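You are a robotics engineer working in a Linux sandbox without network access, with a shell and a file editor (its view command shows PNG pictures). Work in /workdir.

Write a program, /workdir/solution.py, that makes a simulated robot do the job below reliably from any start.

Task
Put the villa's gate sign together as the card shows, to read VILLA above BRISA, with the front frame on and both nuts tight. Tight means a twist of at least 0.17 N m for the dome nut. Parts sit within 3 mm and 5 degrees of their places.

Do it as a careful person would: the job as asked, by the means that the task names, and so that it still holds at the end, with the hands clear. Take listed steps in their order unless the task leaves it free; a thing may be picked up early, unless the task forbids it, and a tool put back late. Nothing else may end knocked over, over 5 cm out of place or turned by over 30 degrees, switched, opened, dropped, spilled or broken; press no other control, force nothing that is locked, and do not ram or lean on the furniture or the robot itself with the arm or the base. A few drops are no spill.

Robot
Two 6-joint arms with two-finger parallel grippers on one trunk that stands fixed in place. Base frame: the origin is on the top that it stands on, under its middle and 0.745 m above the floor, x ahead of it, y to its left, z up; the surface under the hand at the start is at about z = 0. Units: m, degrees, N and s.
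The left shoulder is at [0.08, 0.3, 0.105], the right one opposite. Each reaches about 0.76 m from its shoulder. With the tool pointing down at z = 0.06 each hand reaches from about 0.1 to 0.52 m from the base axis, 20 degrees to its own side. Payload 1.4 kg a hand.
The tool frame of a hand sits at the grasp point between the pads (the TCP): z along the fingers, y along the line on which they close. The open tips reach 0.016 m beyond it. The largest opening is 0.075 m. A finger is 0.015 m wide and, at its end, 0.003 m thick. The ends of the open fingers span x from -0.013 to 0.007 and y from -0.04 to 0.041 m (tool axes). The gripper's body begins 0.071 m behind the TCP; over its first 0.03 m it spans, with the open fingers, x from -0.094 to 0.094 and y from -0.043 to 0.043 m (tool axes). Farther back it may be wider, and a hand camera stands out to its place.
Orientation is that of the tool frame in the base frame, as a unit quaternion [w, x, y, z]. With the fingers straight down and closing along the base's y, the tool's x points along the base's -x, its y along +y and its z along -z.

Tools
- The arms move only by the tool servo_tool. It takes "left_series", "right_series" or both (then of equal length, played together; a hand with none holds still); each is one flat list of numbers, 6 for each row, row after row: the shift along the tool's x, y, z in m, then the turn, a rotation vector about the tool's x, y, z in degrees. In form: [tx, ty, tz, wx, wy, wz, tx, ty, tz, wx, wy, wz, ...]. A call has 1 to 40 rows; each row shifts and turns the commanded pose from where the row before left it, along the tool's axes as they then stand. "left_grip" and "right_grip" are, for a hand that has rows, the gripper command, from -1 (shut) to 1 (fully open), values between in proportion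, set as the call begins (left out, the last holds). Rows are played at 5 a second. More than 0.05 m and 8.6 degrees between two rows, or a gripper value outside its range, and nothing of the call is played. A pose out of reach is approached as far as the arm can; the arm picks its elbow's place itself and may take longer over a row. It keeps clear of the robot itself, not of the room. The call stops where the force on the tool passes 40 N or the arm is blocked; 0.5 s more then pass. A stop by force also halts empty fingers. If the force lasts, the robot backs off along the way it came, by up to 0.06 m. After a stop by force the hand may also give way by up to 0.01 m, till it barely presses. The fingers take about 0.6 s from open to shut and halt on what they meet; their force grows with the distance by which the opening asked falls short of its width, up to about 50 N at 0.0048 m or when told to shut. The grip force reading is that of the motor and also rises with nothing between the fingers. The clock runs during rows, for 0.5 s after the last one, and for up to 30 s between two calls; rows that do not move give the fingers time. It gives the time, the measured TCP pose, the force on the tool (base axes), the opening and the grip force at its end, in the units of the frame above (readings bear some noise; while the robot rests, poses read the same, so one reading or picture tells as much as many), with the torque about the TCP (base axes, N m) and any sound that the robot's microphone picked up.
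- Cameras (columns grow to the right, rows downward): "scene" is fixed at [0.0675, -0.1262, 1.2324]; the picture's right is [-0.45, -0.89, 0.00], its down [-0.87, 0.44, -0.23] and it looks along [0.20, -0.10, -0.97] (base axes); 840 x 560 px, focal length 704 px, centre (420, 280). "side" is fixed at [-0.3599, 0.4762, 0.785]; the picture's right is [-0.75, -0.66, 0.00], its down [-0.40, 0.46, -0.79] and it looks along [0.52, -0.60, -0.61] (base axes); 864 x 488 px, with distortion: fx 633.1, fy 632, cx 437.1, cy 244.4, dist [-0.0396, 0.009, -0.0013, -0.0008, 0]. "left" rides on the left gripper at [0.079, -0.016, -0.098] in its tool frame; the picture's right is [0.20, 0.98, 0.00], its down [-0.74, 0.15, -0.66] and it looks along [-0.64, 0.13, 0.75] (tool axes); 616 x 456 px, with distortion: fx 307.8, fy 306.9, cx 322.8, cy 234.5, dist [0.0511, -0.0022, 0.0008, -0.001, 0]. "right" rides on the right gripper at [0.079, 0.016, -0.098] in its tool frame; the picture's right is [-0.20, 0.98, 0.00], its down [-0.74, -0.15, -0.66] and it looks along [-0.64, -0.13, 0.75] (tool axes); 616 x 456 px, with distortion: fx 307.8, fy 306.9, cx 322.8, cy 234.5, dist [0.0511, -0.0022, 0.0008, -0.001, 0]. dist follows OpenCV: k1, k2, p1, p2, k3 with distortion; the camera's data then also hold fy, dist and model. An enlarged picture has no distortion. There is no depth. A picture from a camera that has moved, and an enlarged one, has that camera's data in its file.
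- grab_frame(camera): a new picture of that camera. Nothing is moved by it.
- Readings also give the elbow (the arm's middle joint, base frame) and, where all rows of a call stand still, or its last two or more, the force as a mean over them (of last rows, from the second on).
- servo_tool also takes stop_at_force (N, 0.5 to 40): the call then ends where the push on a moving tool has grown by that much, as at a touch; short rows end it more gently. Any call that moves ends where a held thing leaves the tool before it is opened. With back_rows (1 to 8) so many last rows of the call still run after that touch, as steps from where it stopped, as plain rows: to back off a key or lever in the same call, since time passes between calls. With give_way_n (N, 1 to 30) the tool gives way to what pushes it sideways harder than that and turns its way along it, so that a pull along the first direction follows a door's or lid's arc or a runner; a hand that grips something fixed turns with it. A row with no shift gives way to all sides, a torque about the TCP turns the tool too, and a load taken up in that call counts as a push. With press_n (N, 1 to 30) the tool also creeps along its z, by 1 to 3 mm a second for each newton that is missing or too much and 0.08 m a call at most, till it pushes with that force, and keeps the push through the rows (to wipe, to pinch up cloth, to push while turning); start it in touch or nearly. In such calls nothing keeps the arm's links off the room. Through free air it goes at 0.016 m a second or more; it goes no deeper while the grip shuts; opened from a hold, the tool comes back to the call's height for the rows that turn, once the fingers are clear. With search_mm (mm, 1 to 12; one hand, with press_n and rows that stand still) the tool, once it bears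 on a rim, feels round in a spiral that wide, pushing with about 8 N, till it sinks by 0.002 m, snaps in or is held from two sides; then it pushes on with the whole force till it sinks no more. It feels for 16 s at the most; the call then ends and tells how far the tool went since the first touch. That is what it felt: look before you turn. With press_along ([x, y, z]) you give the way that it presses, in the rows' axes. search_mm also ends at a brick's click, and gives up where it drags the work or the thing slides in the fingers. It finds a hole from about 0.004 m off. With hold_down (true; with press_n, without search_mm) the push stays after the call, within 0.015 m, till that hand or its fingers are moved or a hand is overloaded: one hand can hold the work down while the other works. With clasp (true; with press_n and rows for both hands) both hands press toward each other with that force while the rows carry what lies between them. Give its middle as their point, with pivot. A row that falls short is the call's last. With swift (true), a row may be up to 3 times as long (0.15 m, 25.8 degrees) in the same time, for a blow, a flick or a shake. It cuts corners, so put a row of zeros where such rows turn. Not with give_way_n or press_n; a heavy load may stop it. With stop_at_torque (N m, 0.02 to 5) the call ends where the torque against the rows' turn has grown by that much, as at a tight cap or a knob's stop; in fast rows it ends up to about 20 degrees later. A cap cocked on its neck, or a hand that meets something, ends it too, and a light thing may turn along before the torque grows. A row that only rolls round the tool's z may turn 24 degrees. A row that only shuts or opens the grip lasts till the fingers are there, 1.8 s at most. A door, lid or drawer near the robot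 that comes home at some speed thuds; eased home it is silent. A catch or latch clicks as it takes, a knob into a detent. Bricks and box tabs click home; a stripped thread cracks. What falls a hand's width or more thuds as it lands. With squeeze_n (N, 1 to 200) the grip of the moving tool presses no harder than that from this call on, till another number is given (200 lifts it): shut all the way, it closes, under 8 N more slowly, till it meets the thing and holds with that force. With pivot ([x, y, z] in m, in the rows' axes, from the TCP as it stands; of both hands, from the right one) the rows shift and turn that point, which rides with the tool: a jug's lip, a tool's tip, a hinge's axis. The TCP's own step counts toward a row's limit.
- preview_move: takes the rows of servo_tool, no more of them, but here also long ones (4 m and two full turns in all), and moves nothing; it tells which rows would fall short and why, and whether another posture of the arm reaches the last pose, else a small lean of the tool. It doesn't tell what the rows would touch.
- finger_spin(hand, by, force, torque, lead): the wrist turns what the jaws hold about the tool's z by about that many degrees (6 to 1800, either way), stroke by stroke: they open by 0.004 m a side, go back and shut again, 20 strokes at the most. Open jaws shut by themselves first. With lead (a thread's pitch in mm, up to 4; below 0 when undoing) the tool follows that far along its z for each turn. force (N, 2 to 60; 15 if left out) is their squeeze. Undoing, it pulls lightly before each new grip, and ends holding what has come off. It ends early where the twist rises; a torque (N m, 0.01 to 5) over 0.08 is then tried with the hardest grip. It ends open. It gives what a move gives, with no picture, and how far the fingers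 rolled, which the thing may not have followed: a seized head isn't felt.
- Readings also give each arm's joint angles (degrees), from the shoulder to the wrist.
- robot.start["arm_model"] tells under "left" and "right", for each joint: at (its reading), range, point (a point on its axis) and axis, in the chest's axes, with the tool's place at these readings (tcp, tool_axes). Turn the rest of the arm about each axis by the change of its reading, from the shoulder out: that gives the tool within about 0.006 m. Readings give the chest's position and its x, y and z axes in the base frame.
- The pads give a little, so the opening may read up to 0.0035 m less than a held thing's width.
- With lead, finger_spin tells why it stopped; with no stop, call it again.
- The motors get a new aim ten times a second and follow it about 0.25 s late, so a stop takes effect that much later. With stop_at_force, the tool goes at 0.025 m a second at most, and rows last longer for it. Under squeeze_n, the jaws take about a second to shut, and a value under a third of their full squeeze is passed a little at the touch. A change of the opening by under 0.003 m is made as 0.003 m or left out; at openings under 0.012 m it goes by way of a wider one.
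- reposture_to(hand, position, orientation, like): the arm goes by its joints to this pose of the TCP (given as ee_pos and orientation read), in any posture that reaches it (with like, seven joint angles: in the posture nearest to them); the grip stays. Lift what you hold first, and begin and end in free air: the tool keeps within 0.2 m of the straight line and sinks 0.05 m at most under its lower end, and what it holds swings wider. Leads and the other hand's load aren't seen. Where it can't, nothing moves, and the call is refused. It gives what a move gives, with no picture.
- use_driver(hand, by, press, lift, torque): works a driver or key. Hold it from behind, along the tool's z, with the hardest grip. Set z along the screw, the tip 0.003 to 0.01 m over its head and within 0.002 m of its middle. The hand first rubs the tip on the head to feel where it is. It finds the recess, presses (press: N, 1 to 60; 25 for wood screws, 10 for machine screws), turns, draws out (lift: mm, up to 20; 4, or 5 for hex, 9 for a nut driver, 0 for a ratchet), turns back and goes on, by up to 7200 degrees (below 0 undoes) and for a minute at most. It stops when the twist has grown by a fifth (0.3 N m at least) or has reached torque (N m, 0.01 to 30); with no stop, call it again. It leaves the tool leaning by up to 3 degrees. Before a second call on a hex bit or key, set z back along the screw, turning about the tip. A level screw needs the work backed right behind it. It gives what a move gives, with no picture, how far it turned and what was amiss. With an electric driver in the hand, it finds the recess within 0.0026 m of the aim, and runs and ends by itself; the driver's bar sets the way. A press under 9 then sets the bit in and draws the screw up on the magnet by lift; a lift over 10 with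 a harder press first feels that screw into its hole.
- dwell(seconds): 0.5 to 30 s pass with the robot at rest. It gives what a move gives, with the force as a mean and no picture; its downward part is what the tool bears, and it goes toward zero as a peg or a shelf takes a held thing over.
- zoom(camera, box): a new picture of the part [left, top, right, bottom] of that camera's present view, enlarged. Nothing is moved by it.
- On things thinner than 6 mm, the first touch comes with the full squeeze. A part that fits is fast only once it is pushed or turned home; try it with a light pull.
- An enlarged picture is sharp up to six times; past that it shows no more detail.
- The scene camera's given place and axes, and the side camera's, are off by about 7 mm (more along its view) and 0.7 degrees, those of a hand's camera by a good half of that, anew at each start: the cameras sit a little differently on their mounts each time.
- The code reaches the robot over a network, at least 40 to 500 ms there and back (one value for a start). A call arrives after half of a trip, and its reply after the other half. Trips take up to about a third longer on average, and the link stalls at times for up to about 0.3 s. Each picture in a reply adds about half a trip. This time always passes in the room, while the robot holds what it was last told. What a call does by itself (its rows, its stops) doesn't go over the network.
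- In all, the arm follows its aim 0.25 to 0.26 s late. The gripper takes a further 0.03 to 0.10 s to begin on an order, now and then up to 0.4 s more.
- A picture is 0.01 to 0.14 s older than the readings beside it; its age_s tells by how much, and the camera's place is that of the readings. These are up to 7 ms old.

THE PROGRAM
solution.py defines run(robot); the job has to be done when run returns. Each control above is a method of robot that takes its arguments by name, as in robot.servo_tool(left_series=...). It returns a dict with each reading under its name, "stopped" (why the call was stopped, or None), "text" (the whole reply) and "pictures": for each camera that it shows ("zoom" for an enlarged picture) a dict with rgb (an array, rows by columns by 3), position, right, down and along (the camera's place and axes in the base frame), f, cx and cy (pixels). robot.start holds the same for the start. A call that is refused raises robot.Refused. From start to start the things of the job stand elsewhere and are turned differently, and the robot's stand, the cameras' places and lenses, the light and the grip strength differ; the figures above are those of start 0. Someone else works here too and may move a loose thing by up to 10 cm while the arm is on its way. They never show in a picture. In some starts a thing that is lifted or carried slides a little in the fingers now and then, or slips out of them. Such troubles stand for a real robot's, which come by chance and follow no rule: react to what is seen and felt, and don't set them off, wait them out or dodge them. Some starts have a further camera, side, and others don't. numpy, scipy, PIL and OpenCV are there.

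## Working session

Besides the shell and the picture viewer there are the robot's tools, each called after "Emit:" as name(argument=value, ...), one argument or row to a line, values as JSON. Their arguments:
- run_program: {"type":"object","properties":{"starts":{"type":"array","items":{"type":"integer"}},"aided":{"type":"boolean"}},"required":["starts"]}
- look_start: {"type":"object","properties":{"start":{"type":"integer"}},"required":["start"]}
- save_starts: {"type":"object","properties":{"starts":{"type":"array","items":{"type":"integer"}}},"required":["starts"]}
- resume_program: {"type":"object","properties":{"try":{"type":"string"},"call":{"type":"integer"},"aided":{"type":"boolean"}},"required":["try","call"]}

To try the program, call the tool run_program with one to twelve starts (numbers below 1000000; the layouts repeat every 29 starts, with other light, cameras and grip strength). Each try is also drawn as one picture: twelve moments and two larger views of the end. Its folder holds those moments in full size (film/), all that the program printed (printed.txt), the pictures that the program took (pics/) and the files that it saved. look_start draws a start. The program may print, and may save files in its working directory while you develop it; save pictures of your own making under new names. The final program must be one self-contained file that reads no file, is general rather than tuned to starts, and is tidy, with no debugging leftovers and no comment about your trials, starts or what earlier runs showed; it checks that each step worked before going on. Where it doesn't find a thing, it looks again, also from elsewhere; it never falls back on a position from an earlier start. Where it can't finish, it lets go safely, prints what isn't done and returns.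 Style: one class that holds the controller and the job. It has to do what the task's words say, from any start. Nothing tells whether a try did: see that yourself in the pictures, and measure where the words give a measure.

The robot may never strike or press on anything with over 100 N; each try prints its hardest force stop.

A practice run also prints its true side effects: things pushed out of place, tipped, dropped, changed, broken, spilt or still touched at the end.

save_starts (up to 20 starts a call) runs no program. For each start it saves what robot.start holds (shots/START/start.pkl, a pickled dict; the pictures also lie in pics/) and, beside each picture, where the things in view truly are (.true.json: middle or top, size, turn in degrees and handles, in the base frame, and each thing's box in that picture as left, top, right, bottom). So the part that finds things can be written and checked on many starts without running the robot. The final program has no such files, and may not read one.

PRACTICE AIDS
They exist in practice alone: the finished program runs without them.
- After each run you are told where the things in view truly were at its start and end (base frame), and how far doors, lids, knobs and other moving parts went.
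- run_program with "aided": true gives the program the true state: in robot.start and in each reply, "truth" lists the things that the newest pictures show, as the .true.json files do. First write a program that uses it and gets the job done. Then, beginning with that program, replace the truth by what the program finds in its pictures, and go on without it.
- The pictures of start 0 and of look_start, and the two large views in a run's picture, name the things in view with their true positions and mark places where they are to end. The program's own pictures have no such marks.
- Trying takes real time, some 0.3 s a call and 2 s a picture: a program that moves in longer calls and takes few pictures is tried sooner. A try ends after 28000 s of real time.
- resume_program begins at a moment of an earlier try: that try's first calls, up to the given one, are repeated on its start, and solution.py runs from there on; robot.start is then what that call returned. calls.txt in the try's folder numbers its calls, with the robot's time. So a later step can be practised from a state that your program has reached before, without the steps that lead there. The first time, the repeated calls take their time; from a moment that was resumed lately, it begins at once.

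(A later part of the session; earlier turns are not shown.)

```bash
cd /workdir; sed -n 830,1100p parts/d_class.py; cat parts/z_debug.py
```

```text
                break
            self.rise(hand, 12)
        else:
            raise RuntimeError("the frame does not go over the studs")
        self.release(hand, 10)
        view = self.look(hand)
        self.frame = place
        self.sight(hand, self.sign, 6, view)
        T, share, _ = locate(view, frame_edges, self.sign["pose"] @ place, 4, (2, 2, 4, 3, 3, 2))
        off = to_vector(inverse(self.sign["pose"] @ place) @ T)
        self.note(f"frame off {off / (1, 1, 1, DEG, DEG, DEG)} {share:.2f}", view, [(frame_edges, T)])  #D
        if share < 0.3 or (np.abs(off) > (4, 3, 3.5, 3 * DEG, 2 * DEG, 2 * DEG)).any():
            self.frame = None
            raise RuntimeError("the frame does not lie flat on the sign")
        self.loose = [other for other in self.loose if other is not part]

    def wrench(self, end, yaw, z):
        """Tool poses with the fingertips round a stud at a height."""
        return self.sign["pose"] @ flat(STUD_X * end, 0, yaw, z) @ DOWN @ shift(z=-TIP)

    def stroke(self, hand, end):
        """The widest clockwise arc about a stud that a hand can follow, as a list of turns."""
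        yaws = np.arange(0, -720, -7) * DEG
        q = self.joints_for(hand, self.wrench(end, yaws, NUT_SEAT + 8))
        fine = leeway(q) > 12 * DEG
        fine[fine] = self.room(hand, q[fine], self.surroundings(), hand_points(44, 25)) > 6
        return max(np.split(yaws, np.flatnonzero(~fine)), key=len)[1:]

    def twist(self, hand, end, angles, **options):
        """Turns the hand about a stud through angles, following the thread. Tells whether a torque stop ended it."""
        axis = self.sign["pose"] @ shift(STUD_X * end)
        path = self.joints_for(hand, axis @ flat(0, 0, angles, angles / (2 * np.pi)) @ inverse(axis) @ self.tool(hand))
        path = path[np.logical_and.accumulate(leeway(path) > DEG)]
        return len(path) > 0 and self.play(hand, path + self.aim[hand] - self.joints(hand), **options)

    def touch_stud(self, hand, place, tolerance):
        """Presses the held nut lightly down at a place over a stud. Returns how high the fingertips then are."""
        self.hold_over(hand, place, 4, tolerance, 12)
        self.sink(hand, self.tool_for(shift(z=-5.5) @ place))
        return self.tip_height(hand)

    def start_nut(self, hand, end, _):
        """Sets the held nut on its stud and gives it a first turn.

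        The nut's face first feels the stud's top. That tells how far along the camera's line of sight the nut really
        is, and it shows afterward whether the nut has dropped onto the thread.
        """
        part, yaws = self.held, self.stroke(hand, end)
        place = flat(STUD_X * end, 0, yaws[0] - yaw_of(inverse(part["hold"]) @ DOWN), STUD_TOP)
        self.carry(hand, place)
        self.hold_over(hand, place, 16, 3, 12)
        top = self.touch_stud(hand, shift(7.5 * end) @ place, 1.2)
        nut = self.tool(hand) @ part["hold"]
        ray, error = (nut - self.eye(hand))[:3, 3], np.clip(self.on_sign(hand)[2, 3] - STUD_TOP + 0.3, -2.5, 2.5)
        part["hold"] = inverse(self.tool(hand)) @ pose(p=-ray * error / ray[2]) @ nut
        self.trace(f"depth error {error:.2f}")  #D
        for x, y in ((0, 0), (0, 0), (0.8, 0), (-0.8, 0), (0, 0.8), (0, -0.8)):
            self.rise(hand, 6)
            drop = top - self.touch_stud(hand, shift(x, y) @ place, 0.5)
            self.trace(f"drop {drop:.2f}")  #D
            if drop > 1.4:
                break
        else:
            raise RuntimeError("the nut does not go onto its stud")
        self.held, self.nuts[end] = None, False
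        self.loose = [other for other in self.loose if other is not part]
        self.twist(hand, end, yaws[1:] - yaws[0], stop_at_torque=0.15)
        self.grip(hand, 44)
        self.wind(hand, end)

    def nut_height(self, hand, end, guess):
        """Measures how high the nut sits on its stud."""
        T = self.sign["pose"] @ shift(STUD_X * end, 0, guess)
        view = self.look(hand, apply(T, [(0, 0, FACE["nut"])])[0], 26)
        T, share, _ = locate(view, nut_edges, T, 4, (0.4, 0.4, 3, 0.01, 0.01, 0.01))
        x, y, z = (inverse(self.sign["pose"]) @ T)[:3, 3]
        self.note(f"nut at {x:.2f} {y:.2f} {z:.2f} {share:.2f} sign {v6(self.sign['pose'])[[0, 1, 5]]}", view, [(nut_edges, T)])  #D
        if share < 0.4 or np.hypot(x - STUD_X * end, y) > 3:
            del self.nuts[end]
            raise RuntimeError("the nut is not on its stud")
        return z

    def wind(self, hand, end):
        """Winds a nut down its stud stroke by stroke, with open fingers on each way back, and pulls it tight."""
        yaws, heights, idle, stopped = self.stroke(hand, end), [STUD_TOP - 2.5], [0.05], False
        for _ in range(8 + round(2200 * DEG / np.ptp(yaws))):
            def goal():
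                return self.wrench(end, yaws[0], heights[-1] + 4)

            def look():
                self.sight(hand, self.sign, 5)

            back = self.joints_for(hand, self.wrench(end, yaws[::-2], heights[-1] + 12))
            back = back[back[:, 5] < self.joints(hand)[5]]
            self.arrive(hand, list(back + self.lag[hand]) + [self.posture(hand, goal()) + self.lag[hand]], 12, 1)
            look()
            heights.append(self.nut_height(hand, end, heights[-1] - 0.5))
            if self.miss(hand, goal(), 12) > 1.2:
                self.hover(hand, goal, 0, 1.2, look, 12)
            seated = heights[-1] < NUT_SEAT + 2.5 and (stopped or heights[-1] > heights[-2] - 0.12)
            self.grip(hand, 0, 6, 200 if seated else 15)
            if seated:
                self.nuts[end] = self.tighten(hand, end, np.clip(np.median(idle), 0, 0.25))
            else:
                stopped = self.twist(hand, end, yaws[1:] - yaws[0], stop_at_torque=0.15)
                idle += [] if stopped else [self.torque(hand)]
                self.trace(f"stroke stopped {stopped} J6 {self.joints(hand)[5] / DEG:.0f} t6 {self.torque(hand):.2f} M {self.reading[hand + '_wrist_torque']} F {self.reading[hand + '_force']} w {self.opening(hand):.1f}")  #D
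            self.grip(hand, 44)
            if self.nuts[end]:
                return self.rise(hand)
        raise RuntimeError("the nut does not get tight")

    def torque(self, hand):
        """The twist about the wrist's last axis, where the friction of the other joints does not enter."""
        wrist = self.read_pose(hand) @ inverse(FLANGE)
        lever = (self.read_pose(hand) - wrist)[:3, 3] / 1000
        return -(self.reading[hand + "_wrist_torque"] + np.cross(lever, self.reading[hand + "_force"])) @ wrist[:3, 0]

    def tighten(self, hand, end, friction):
        """Turns in small steps until the twist is well over what is asked, or turns the sign or slips the fingers."""
        before, twists = yaw_of(self.sign["pose"]), [0]
        for _ in range(30):
            self.twist(hand, end, np.array([-2, -2]) * DEG)
            twists.append(self.torque(hand) - friction)
            self.trace(f"tighten J6 {self.joints(hand)[5] / DEG:.1f} t6 {self.torque(hand):.2f} - {friction:.2f} M {self.reading[hand + '_wrist_torque']} F {self.reading[hand + '_force']} sign {v6(self.sign['pose'])[[0, 1, 5]]}")  #D
            if np.mean(twists[-2:]) > TIGHT:
                return True
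            if twists[-1] > 0.2:
                self.sight(hand, self.sign, 5)
                if np.sin(before - yaw_of(self.sign["pose"])) > 2 * DEG:
                    return True
        return bool(np.convolve(twists, np.ones(4) / 4).max() > 0.75 * TIGHT)

    def resume_nut(self, end):
        """Comes back to a nut that is on its stud but not yet tight."""
        hand = max(SIDE, key=lambda hand: len(self.stroke(hand, end)))
        self.take_turn(hand)
        self.travel(hand, self.posture(hand, self.wrench(end, self.stroke(hand, end)[0], STUD_TOP + HOVER)), 44)
        self.sight(hand, self.sign, 25)
        self.wind(hand, end)

    # ---- the order of work

    def jobs(self):
        """What may be mounted next: (part, places on the sign, the step, the step's argument, extra cost by hand)."""
        if len(self.tiles) < 10:
            return [(part, [self.slot_pose(slot)], self.lay_tile, slot, dict.fromkeys(SIDE, self.slot_cost(slot)))
                    for slot in self.open_slots() for part in self.loose if part["letter"] == WORDS[slot[0]][slot[1]]]
        if self.frame is None:
            return [(part, flat(0, 0, np.array([0, np.pi]), BOSS_TOP), self.fit_frame, None, dict.fromkeys(SIDE, 0))
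                    for part in self.loose if part["kind"] == "frame"]
        for part in self.loose:
            if part["kind"] == "toppled nut":
                angle = 60 * DEG if part["tilt"] < 105 * DEG else min(part["tilt"] - 90 * DEG, 86 * DEG)
                tipped = shift(z=BELLY) @ turn(1, -angle) @ shift(z=-BELLY)
                places = inverse(self.sign["pose"]) @ self.stages(part, self.heights([part]))[::7] @ tipped
                return [(part, places, None, None, dict.fromkeys(SIDE, 0))]
        strokes = {(hand, end): len(self.stroke(hand, end)) for hand in SIDE for end in (1, -1)}
        return [(part, flat(STUD_X * end, 0, np.arange(0, 360, 15) * DEG, STUD_TOP), self.start_nut, end,
                 {hand: 300 / strokes[hand, end] - 10 if strokes[hand, end] > 9 else np.inf for hand in SIDE})
                for part in self.loose if part["kind"] == "nut" for end in (1, -1) if end not in self.nuts]

    def stray(self, part):
        """Whether a loose part lies on the sign, where it is in the way."""
        x, y, _ = (inverse(self.sign["pose"]) @ part["pose"])[:3, 3]
        return abs(x) < 100 + 15 * (part["kind"] != "frame") and abs(y) < 72 and part["pose"][2, 3] > 2

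    def next_move(self, cramped=False):
        """The cheapest move that the present step of the job allows, with the way to finish it.

        Where no move leaves the hand room to spare, a cramped one is tried: the soft arm just stops on what it meets.
        """
        sign = self.sign["pose"] = self.sign["mapped"]
        moves, detours = [], []
        strays = [(part, [np.eye(4)], None, None, dict.fromkeys(SIDE, np.inf)) for part in self.loose
                  if self.stray(part) and part["kind"] != "frame"]
        for part, places, finish, where, extra in strays or self.jobs():
            goals, heights = sign @ np.array(places), self.heights([part], 0 if cramped else 2)
            heights -= np.minimum(0.3 * heights, 4 * cramped)
            move, picks, ends = self.plan(part, goals, heights, extra)
            moves.append((move, part, finish, where))
            least = min(cost.min() for cost in picks.values())
            detours.append((least, (part, goals, heights, picks, ends), finish, where))
        for least, problem, finish, where in sorted(detours, key=lambda item: item[0]):
            if least + 11 < min(move[0] for move, *_ in moves):
                moves.append((self.detour(*problem), problem[0], finish, where))
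        best = min(moves, key=lambda item: item[0][0], default=[[np.inf]])
        if np.isfinite(best[0][0]):
            return best
        if not cramped:
            return self.next_move(True)
        missing = ", ".join(self.missing())
        raise RuntimeError(f"not found: {missing}" if missing else "no part is within reach")

    def advance(self):
        """Makes the next move. A grasp or a place that has failed counts as costlier from then on."""
        self.sign["pose"] = self.sign["mapped"]
        for end, tight in self.nuts.items():
            if not tight:
                return self.resume_nut(end)
        move, part, finish, where = self.next_move()
        hand, grasp, target, final = move[1:]
        self.note(f"== {part['kind']} {part['letter']} at {np.round(v6(part['pose'])[[0, 1, 2, 5]])} {hand} cost {move[0]:.1f} grasp {grasp['width']} {grasp['cost']:.1f} to {where if final and finish != self.fit_frame else np.round(v6(target)[[0, 1, 5]])}", loud=True)  #D
        self.take_turn(hand)
        tool = part["pose"] @ grasp["tool"]
        if not any(other == hand and np.allclose(tool, T) for other, T, _ in self.avoided):
            self.avoided.append((hand, tool, self.penalty(hand, tool)))
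            if self.avoided[-1][2]:
                self.trace(f"penalty {self.avoided[-1][2]}")  #D
                return
        self.avoided.append((hand, tool, 25))
        self.pick(hand, part, grasp)
        if not self.held:
            return
        self.avoided[-1] = hand, target @ grasp["tool"], 8
        if final and finish:
            finish(hand, where, inverse(self.sign["mapped"]) @ target)
        else:
            self.set_down(hand, target)
        self.avoided.pop()

    def let_go(self):
        """Sets down whatever is held and lifts both hands clear."""
        for _ in range(3):
            with suppress(*self.troubles):
                if self.held:
                    self.put_aside(self.held["hand"])
        if self.held:
            hand = self.held["hand"]
            with suppress(*self.troubles):
                load = apply(self.tool(hand) @ self.held["hold"], UNDERSIDE[self.held["kind"]])
                self.sink(hand, shift(z=-max(headroom(self.heights([self.held]), load), 0)) @ self.tool(hand))
            with suppress(*self.troubles):
                self.release(hand, 12)
        for hand in SIDE:
            with suppress(*self.troubles):
                if self.tip_height(hand) < HOVER:
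                    if self.reading[hand + "_finger_force"] > 5:
                        self.grip(hand, min(self.opening(hand) + 12, 75))
                    self.rise(hand)

    def undone(self):
        tiles, tight = len(self.tiles), sum(self.nuts.values())
        return ([f"{10 - tiles} tiles"] * (tiles < 10) + ["the frame"] * (self.frame is None)
                + [f"{2 - tight} nuts"] * (tight < 2))

    def run(self):
        """Works on until the job is done, or until many moves and setbacks have brought no headway."""
        best, idle, surveyed = 0, 0, False
        while self.undone() and idle < 60:
            try:
                (self.advance if surveyed else self.survey)()
                idle, surveyed = idle + 1, True
            except self.troubles as trouble:
                print("Setback:", trouble)
                self.note(f"SETBACK {trouble}")  #D
                self.trace(__import__("traceback").format_exc()) if not isinstance(trouble, RuntimeError) else 0  #D
                idle, surveyed = idle + 5, False
                self.let_go()
            mounted = len(self.tiles) + (self.frame is not None) + len(self.nuts) + sum(self.nuts.values())
            if mounted > best:
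                best, idle = mounted, 0
        for hand in SIDE:
            with suppress(*self.troubles):
                self.park(hand)
        undone = ", ".join(self.undone())
        print(f"Not done: {undone}" if undone else "The sign is together and both nuts are tight.")


def run(robot):
    GateSign(robot).run()


import pickle, os, time, sys
np.set_printoptions(precision=2, suppress=True, linewidth=200)
def v6(T): return to_vector(T) / (1, 1, 1, DEG, DEG, DEG)
def _overlay(view, items, gamma=.7):
    im = (255 * (view['image'][..., 2::-1] / 255.) ** gamma).astype(np.uint8).copy()
    im[view['hidden'] > 0] = im[view['hidden'] > 0] // 4 * 3 + np.array([50, 0, 0], np.uint8)
    for model, T in items:
        pts, n, tg, good = find_edges(view, T, model, .7)
        if not len(pts): continue
        uv, d = project(view, apply(T, pts)); e = np.abs(((tg - uv) * n).sum(1)) * d / view['f']
        for p, g, ee, dd in zip(uv, good, e, d):
            cv2.circle(im, tuple(int(a) for a in (p - .5) * 16), 18, (0, 255, 0) if g and ee < 2.5 * np.hypot(.5 * dd / view['f'], .1) else (0, 0, 255), -1, cv2.LINE_AA, 4)
    return im
def _trace(self, text):
    with open('trace.txt', 'a') as f: f.write(f"{self.count if hasattr(self,'count') else 0} {self.reading.get('clock', 0):.0f}s {text}\n")
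def _note(self, text, view=None, items=(), loud=False, chart=False):
    self.notes = getattr(self, 'notes', 0) + 1
    _trace(self, (f'[{self.notes}] ' if view is not None or chart else '') + text)
    if loud and getattr(self, 'verbose', False): print(text)
    if view is not None:
        im = _overlay(view, items); cv2.putText(im, f'{self.notes} {text[:12]}', (4, 16), 0, .5, (0, 0, 255), 1, cv2.LINE_AA)
        cv2.imwrite(f'n{self.notes:04d}.jpg', im, [cv2.IMWRITE_JPEG_QUALITY, 85])
    if chart:
        H = self.heights(); im = cv2.applyColorMap(np.uint8(np.minimum(np.sqrt(H) * 16, 255)), cv2.COLORMAP_JET)
        cv2.imwrite(f'n{self.notes:04d}.jpg', np.ascontiguousarray(np.swapaxes(im, 0, 1)[::-1, ::-1]))
    if loud or chart:
        state = {k: v for k, v in self.__dict__.items() if k not in ('robot', 'troubles', 'fixtures', 'lens', 'reading', 'scenery') and not callable(v)}
        state['scenery'] = cv2.imencode('.png', np.nan_to_num(self.scenery, nan=999).astype(np.uint16))[1]
        pickle.dump(state, open(f"state{self.count:04d}.pkl", 'wb'))
GateSign.note, GateSign.trace = _note, _trace
def _odd(self, reply):
    usual = ('left_', 'right_', 'clock', 'chest', 'text', 'pictures', 'stopped', 'truth')
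    extra = {k: str(v)[:90] for k, v in reply.items() if not k.startswith(usual) and 'allow a turn' not in k and 'every row' not in k and 'times; it' not in k}
    if extra or reply.get('stopped'): self.trace(f"ODD {extra} {reply.get('stopped')}")
    if os.path.exists('/workdir/verbose'): self.trace(reply['text'])
GateSign.odd = _odd
_init = GateSign.__init__
def _resume(self, robot):
    path = '/workdir/resume.txt'
    if robot.start.get('clock', 0) > 1 and os.path.exists(path):
        d, n = open(path).read().split()[:2]
        first = pickle.load(open(f'{d}/first.pkl', 'rb')); start = robot.start
        class R: pass
        r = R(); r.start = first; r.Refused = robot.Refused; _init(self, r); self.robot = robot
        self.__dict__.update(pickle.load(open(f'{d}/state{int(n):04d}.pkl', 'rb')))
        for part in self.loose + [self.sign]:
            part.setdefault('cover', None); part['tilt'] = part.get('tilt', 0) * (part['kind'] == 'toppled nut')
        self.fixtures = robot_heights(self.feet)
        s = cv2.imdecode(self.scenery, -1).astype(np.float32); s[s == 999] = np.nan; self.scenery = s
        self.reading.update(robot.servo_tool(left_series=[0.] * 6)); self.count += 1
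        survey = self.survey
        def skip(): del self.survey
        self.survey = skip
    else:
        first = robot.start; _init(self, robot)
    pickle.dump({k: v for k, v in first.items() if k != 'truth'}, open('first.pkl', 'wb'))
GateSign.__init__ = _resume
```

```bash
cd /workdir; cat parts/a_geom.py parts/c_grasp.py
```

```text
"""Assembles the gate sign: letter tiles, front frame, two dome nuts.

Lengths are in mm and angles in radians inside this file; the robot's units are used only at its interface.
A part's frame has x along the reading direction, y toward the top of the sign and z up, with z = 0 under the part.
"""
from collections import Counter
from contextlib import suppress
from functools import lru_cache, partial
from itertools import product

import cv2
import numpy as np
from scipy.optimize import linprog
from scipy.spatial.transform import Rotation

DEG = np.pi / 180


# ---------------------------------------------------------------- rigid geometry (works on stacks of poses)

def pose(R=np.eye(3), p=(0, 0, 0)):
    R, p = np.asarray(R, float), np.asarray(p, float)
    T = np.zeros(np.broadcast_shapes(R.shape[:-2], p.shape[:-1]) + (4, 4))
    T[..., :3, :3], T[..., :3, 3], T[..., 3, 3] = R, p, 1
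    return T


def shift(x=0, y=0, z=0):
    return pose(p=np.stack(np.broadcast_arrays(x, y, z), -1))


def turn(axis, angle):
    angle = np.asarray(angle, float)
    i, j = (axis + 1) % 3, (axis + 2) % 3
    T = np.zeros(angle.shape + (4, 4))
    T[..., axis, axis] = T[..., 3, 3] = 1
    T[..., i, i] = T[..., j, j] = np.cos(angle)
    T[..., j, i], T[..., i, j] = np.sin(angle), -np.sin(angle)
    return T


def flat(x, y, yaw, z=0):
    return shift(x, y, z) @ turn(2, yaw)


def inverse(T):
    R = np.swapaxes(T[..., :3, :3], -1, -2)
    return pose(R, -(R @ T[..., :3, 3:])[..., 0])


def apply(T, points):
    return np.asarray(points, float) @ np.swapaxes(T[..., :3, :3], -1, -2) + T[..., None, :3, 3]


def to_pose(v):
    return pose(Rotation.from_rotvec(v[..., 3:]).as_matrix(), v[..., :3])


def to_vector(T):
    return np.concatenate([T[..., :3, 3], Rotation.from_matrix(T[..., :3, :3]).as_rotvec()], -1)


def yaw_of(T):
    return np.arctan2(T[..., 1, 0], T[..., 0, 0])


def tilt_of(T):
    return np.arccos(np.clip(np.abs(T[..., 2, 2]), 0, 1))


def level(T, z=0):
    return flat(T[0, 3], T[1, 3], yaw_of(T), z)


def gap(A, B):
    """Distance between two poses in the table's plane."""
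    return np.linalg.norm(A[..., :2, 3] - B[..., :2, 3], axis=-1)


def nearest_rotation(M):
    u, _, v = np.linalg.svd(M)
    return u @ v


def box(x, y, z=(0,)):
    return np.array([(a, b, c) for a in x for b in y for c in z], float)


# ---------------------------------------------------------------- the arms

SIDE = {"left": 1, "right": -1}
JOINT_LOW = np.array([-148, -88, 2, -88, 2, -118]) * DEG
JOINT_HIGH = np.array([148, 118, 175, 88, 178, 118]) * DEG
UPPER_ARM, FOREARM, WRIST = 264, (245, 60), 74
FLANGE = turn(1, np.pi / 2) @ shift(44, 0, 166.3)
DOWN = turn(1, np.pi)
TIP = 16


def arm_base(hand):
    return shift(60, 300 * SIDE[hand], 105)


def links(hand, q):
    """Frames of the upper arm, the forearm, the wrist and the tool. Both arms count their joints alike here."""
    upper = arm_base(hand) @ turn(2, q[..., 0]) @ shift(20) @ turn(1, q[..., 1])
    fore = upper @ shift(z=UPPER_ARM) @ turn(1, q[..., 2] - np.pi / 2)
    wrist = fore @ shift(FOREARM[0], 0, FOREARM[1]) @ turn(1, q[..., 3])
    return upper, fore, wrist, wrist @ shift(WRIST) @ turn(2, np.pi / 2 - q[..., 4]) @ turn(0, q[..., 5]) @ FLANGE


def forward(hand, q):
    return links(hand, q)[3]


def solve(hand, T):
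    """Joint angles for a tool pose; not a number where it is out of reach."""
    W = inverse(arm_base(hand)) @ T @ inverse(FLANGE)
    swing = np.arctan2(W[..., 1, 3], W[..., 0, 3])
    W = turn(2, -swing) @ W
    pitch = np.arctan2(-W[..., 0, 0], -W[..., 2, 0]) + np.pi / 2
    aside = np.arcsin(np.clip(W[..., 1, 0], -1, 1))
    rest = turn(2, -aside) @ turn(1, -pitch) @ W
    u, v = W[..., 0, 3] - 20 - WRIST * np.cos(pitch), W[..., 2, 3] + WRIST * np.sin(pitch)
    a, b, c = UPPER_ARM, np.hypot(*FOREARM), np.hypot(u, v)
    with np.errstate(invalid="ignore"):
        shoulder = np.arctan2(u, v) - np.arccos((a * a + c * c - b * b) / (2 * a * c))
        elbow = np.pi - np.arccos((a * a + b * b - c * c) / (2 * a * b)) + np.arctan2(FOREARM[1], FOREARM[0])
    return np.stack([swing, shoulder, elbow, pitch - shoulder - elbow + np.pi / 2, np.pi / 2 - aside,
                     np.arctan2(rest[..., 2, 1], rest[..., 1, 1])], -1)


def leeway(q):
    """How far a posture is from the ends of its joints and from a stretched elbow."""
    spare = np.minimum(np.minimum(q - JOINT_LOW, JOINT_HIGH - q).min(-1), (q[..., 2] - 24 * DEG) / 2)
    return np.nan_to_num(spare, nan=-1)


# ---------------------------------------------------------------- grasps and the room that the hand takes

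HOVER, TRAY_END = 45, 76.2
TIGHT = 0.37  # N m beyond the wrist's friction: twice what is asked, as the reading is rough
RADIUS = {"tile": 34, "sign": 125, "frame": 115, **dict.fromkeys(NUTS, 16)}
SHAPES = {"tile": [TILE_SHAPE], "frame": FRAME_SHAPES, **dict.fromkeys(NUTS, [disc(0, 0, 13)])}
HEIGHT = {"tile": TILE_TOP, "frame": FRAME_TOP, "nut": NUT_TOP, "toppled nut": 2 * BELLY}
UNDERSIDE = {"tile": box((-15, 0, 15), (-29, -10, 10, 29)), **dict.fromkeys(NUTS, prism(disc(0, 0, 13)[::3], 0, 0)),
             "frame": np.vstack([box(np.linspace(-82, 82, 15), (-68, 0, 68)), box((-82, 82), np.linspace(-56, 56, 10)),
                                 box((-108, 108), (-9, 9))])}
HAND_BODY = np.vstack([box(np.linspace(-94, 6, 5), (-44, -22, 0, 22, 44), (-70, -100)), box((25,), (-12, 12), (-110,)),
                       box((63, 95), (-30, 0, 30), (-82, -114)), box((-76, -44, -12), (-32, 0, 32), (-140, -190))])
WRIST_BODY = box((-40, 20, 80), (-45, 45), (-45, 20, 85))
FOREARM_BODY = box(np.linspace(0, 210, 8), (-42, 42), (15,))


def hand_points(opening, width):
    """Points of the hand in the tool frame, for fingers that go from an opening to a width."""
    levels = (TIP, -6, 3), (4, -16, 5), (-11, -30, 8), (-32, -48, 17), (-60, -75, 26)
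    fingers = [box(np.linspace(far, 6, 3), s * np.array([width / 2 + 2.6, opening / 2, opening / 2 + thick]), (z,))
               for z, far, thick in levels for s in (1, -1)]
    return np.vstack(fingers + [HAND_BODY])


HAND_MARGIN = np.clip(0.14 * (TIP - hand_points(0, 0)[:, 2]), 0, 10)


def make_grasps(ways, leans):
    """Ways are (place of the fingertips, turn, width, opening, cost, most lean at which the part can be mounted)."""
    return [{"tool": shift(*tips) @ shift(z=3.5 * abs(np.sin(lean * DEG))) @ turn(2, yaw * DEG) @ DOWN
             @ turn(1, -lean * DEG) @ shift(z=-TIP),
             "width": width, "opening": opening, "cost": cost + (lean / 12) ** 2, "mounts": abs(lean) <= most,
             "points": hand_points(opening, width), "closed": hand_points(width + 4, width)}
            for tips, yaw, width, opening, cost, most in ways for lean in leans]


GRASPS = {
    "tile": make_grasps([((0, 0, 5.2), yaw, 58, opening, cost, 24)
                         for yaw in (0, 180) for opening, cost in ((72, 0), (64, 2))]
                        + [((0, y, 3.5), yaw, 30, opening, cost + abs(y) / 6, -1)
                           for yaw in (90, 270) for y in (0, 14, -14) for opening, cost in ((44, 0.5), (36, 2.5))],
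                        (0, 8, -8, 16, -16, 24, -24, 32, -32)),
    "nut": make_grasps([((0, 0, 2.8), yaw, 25.5, 42, 0, 0) for yaw in range(0, 360, 15)],
                       (0, 10, -10, 20, -20, 30, -30)),
    "toppled nut": make_grasps([((0, 0, 7.5), yaw, 25.5, 42, 0, 90) for yaw in (0, 180)],
                               (0, 12, -12, 22, -22, 30, -30, 36, -36, 41, -41, 44, -43)),
    "frame": make_grasps([((0, y, 0.6), yaw, width, 30, cost, 16) for yaw in (0, 180)
                          for y, width, cost in ((0, 13.8, 0), (65.35, 10.7, 5), (-65.35, 10.7, 5))],
                         (0, 8, -8, 16, -16, 24, -24)),
}


def part_blocks(kind, T):
    """Corners of convex blocks that cover a part with a little to spare."""
    return [apply(T, prism(shape + np.sign(shape - shape.mean(0)), 0, HEIGHT[kind])) for shape in SHAPES[kind]]


def height_at(heights, points):
    cells = np.nan_to_num((points[..., :2] - MAP[::2]) / CELL).astype(int)
    return heights[np.clip(cells[..., 1], 0, heights.shape[0] - 1), np.clip(cells[..., 0], 0, heights.shape[1] - 1)]


def headroom(heights, points, needed=0):
    return (points[..., 2] - needed - height_at(heights, points)).min(-1)


def resting(heights, kind, T):
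    """How a part comes to rest, at its place and turn, on what lies under it: with its middle as low as can be."""
    points = UNDERSIDE[kind] * (0.8 if kind == "tile" else 1)
    floor = height_at(heights, apply(level(T), points)).astype(float)
    if kind in NUTS or not np.ptp(floor):
        return level(T, floor.max())
    z, along, across = linprog([1, 0, 0], -np.c_[np.ones(len(points)), points[:, :2]], -floor, bounds=(None, None)).x
    return level(T, z) @ turn(1, -np.arctan(along)) @ turn(0, np.arctan(across))


def robot_heights(offsets):
    """The robot's own plates, pedestals and mast, given how far off each arm's foot appears on the map."""
    heights = np.zeros(plane_grid(*MAP, CELL).shape[:2], np.float32)
    for hand in SIDE:
        paint(heights, shift(*offsets[hand]) @ arm_base(hand), rectangle(-36, 36, -99, 99), 16, 0)
        paint(heights, shift(*offsets[hand]) @ arm_base(hand), disc(0, 0, 46), 150, 0)
    for radius, height in ((50, 30), (28, 900)):
        paint(heights, shift(*sum(offsets.values()) / 2), disc(0, 0, radius), height, 0)
    return heights
```

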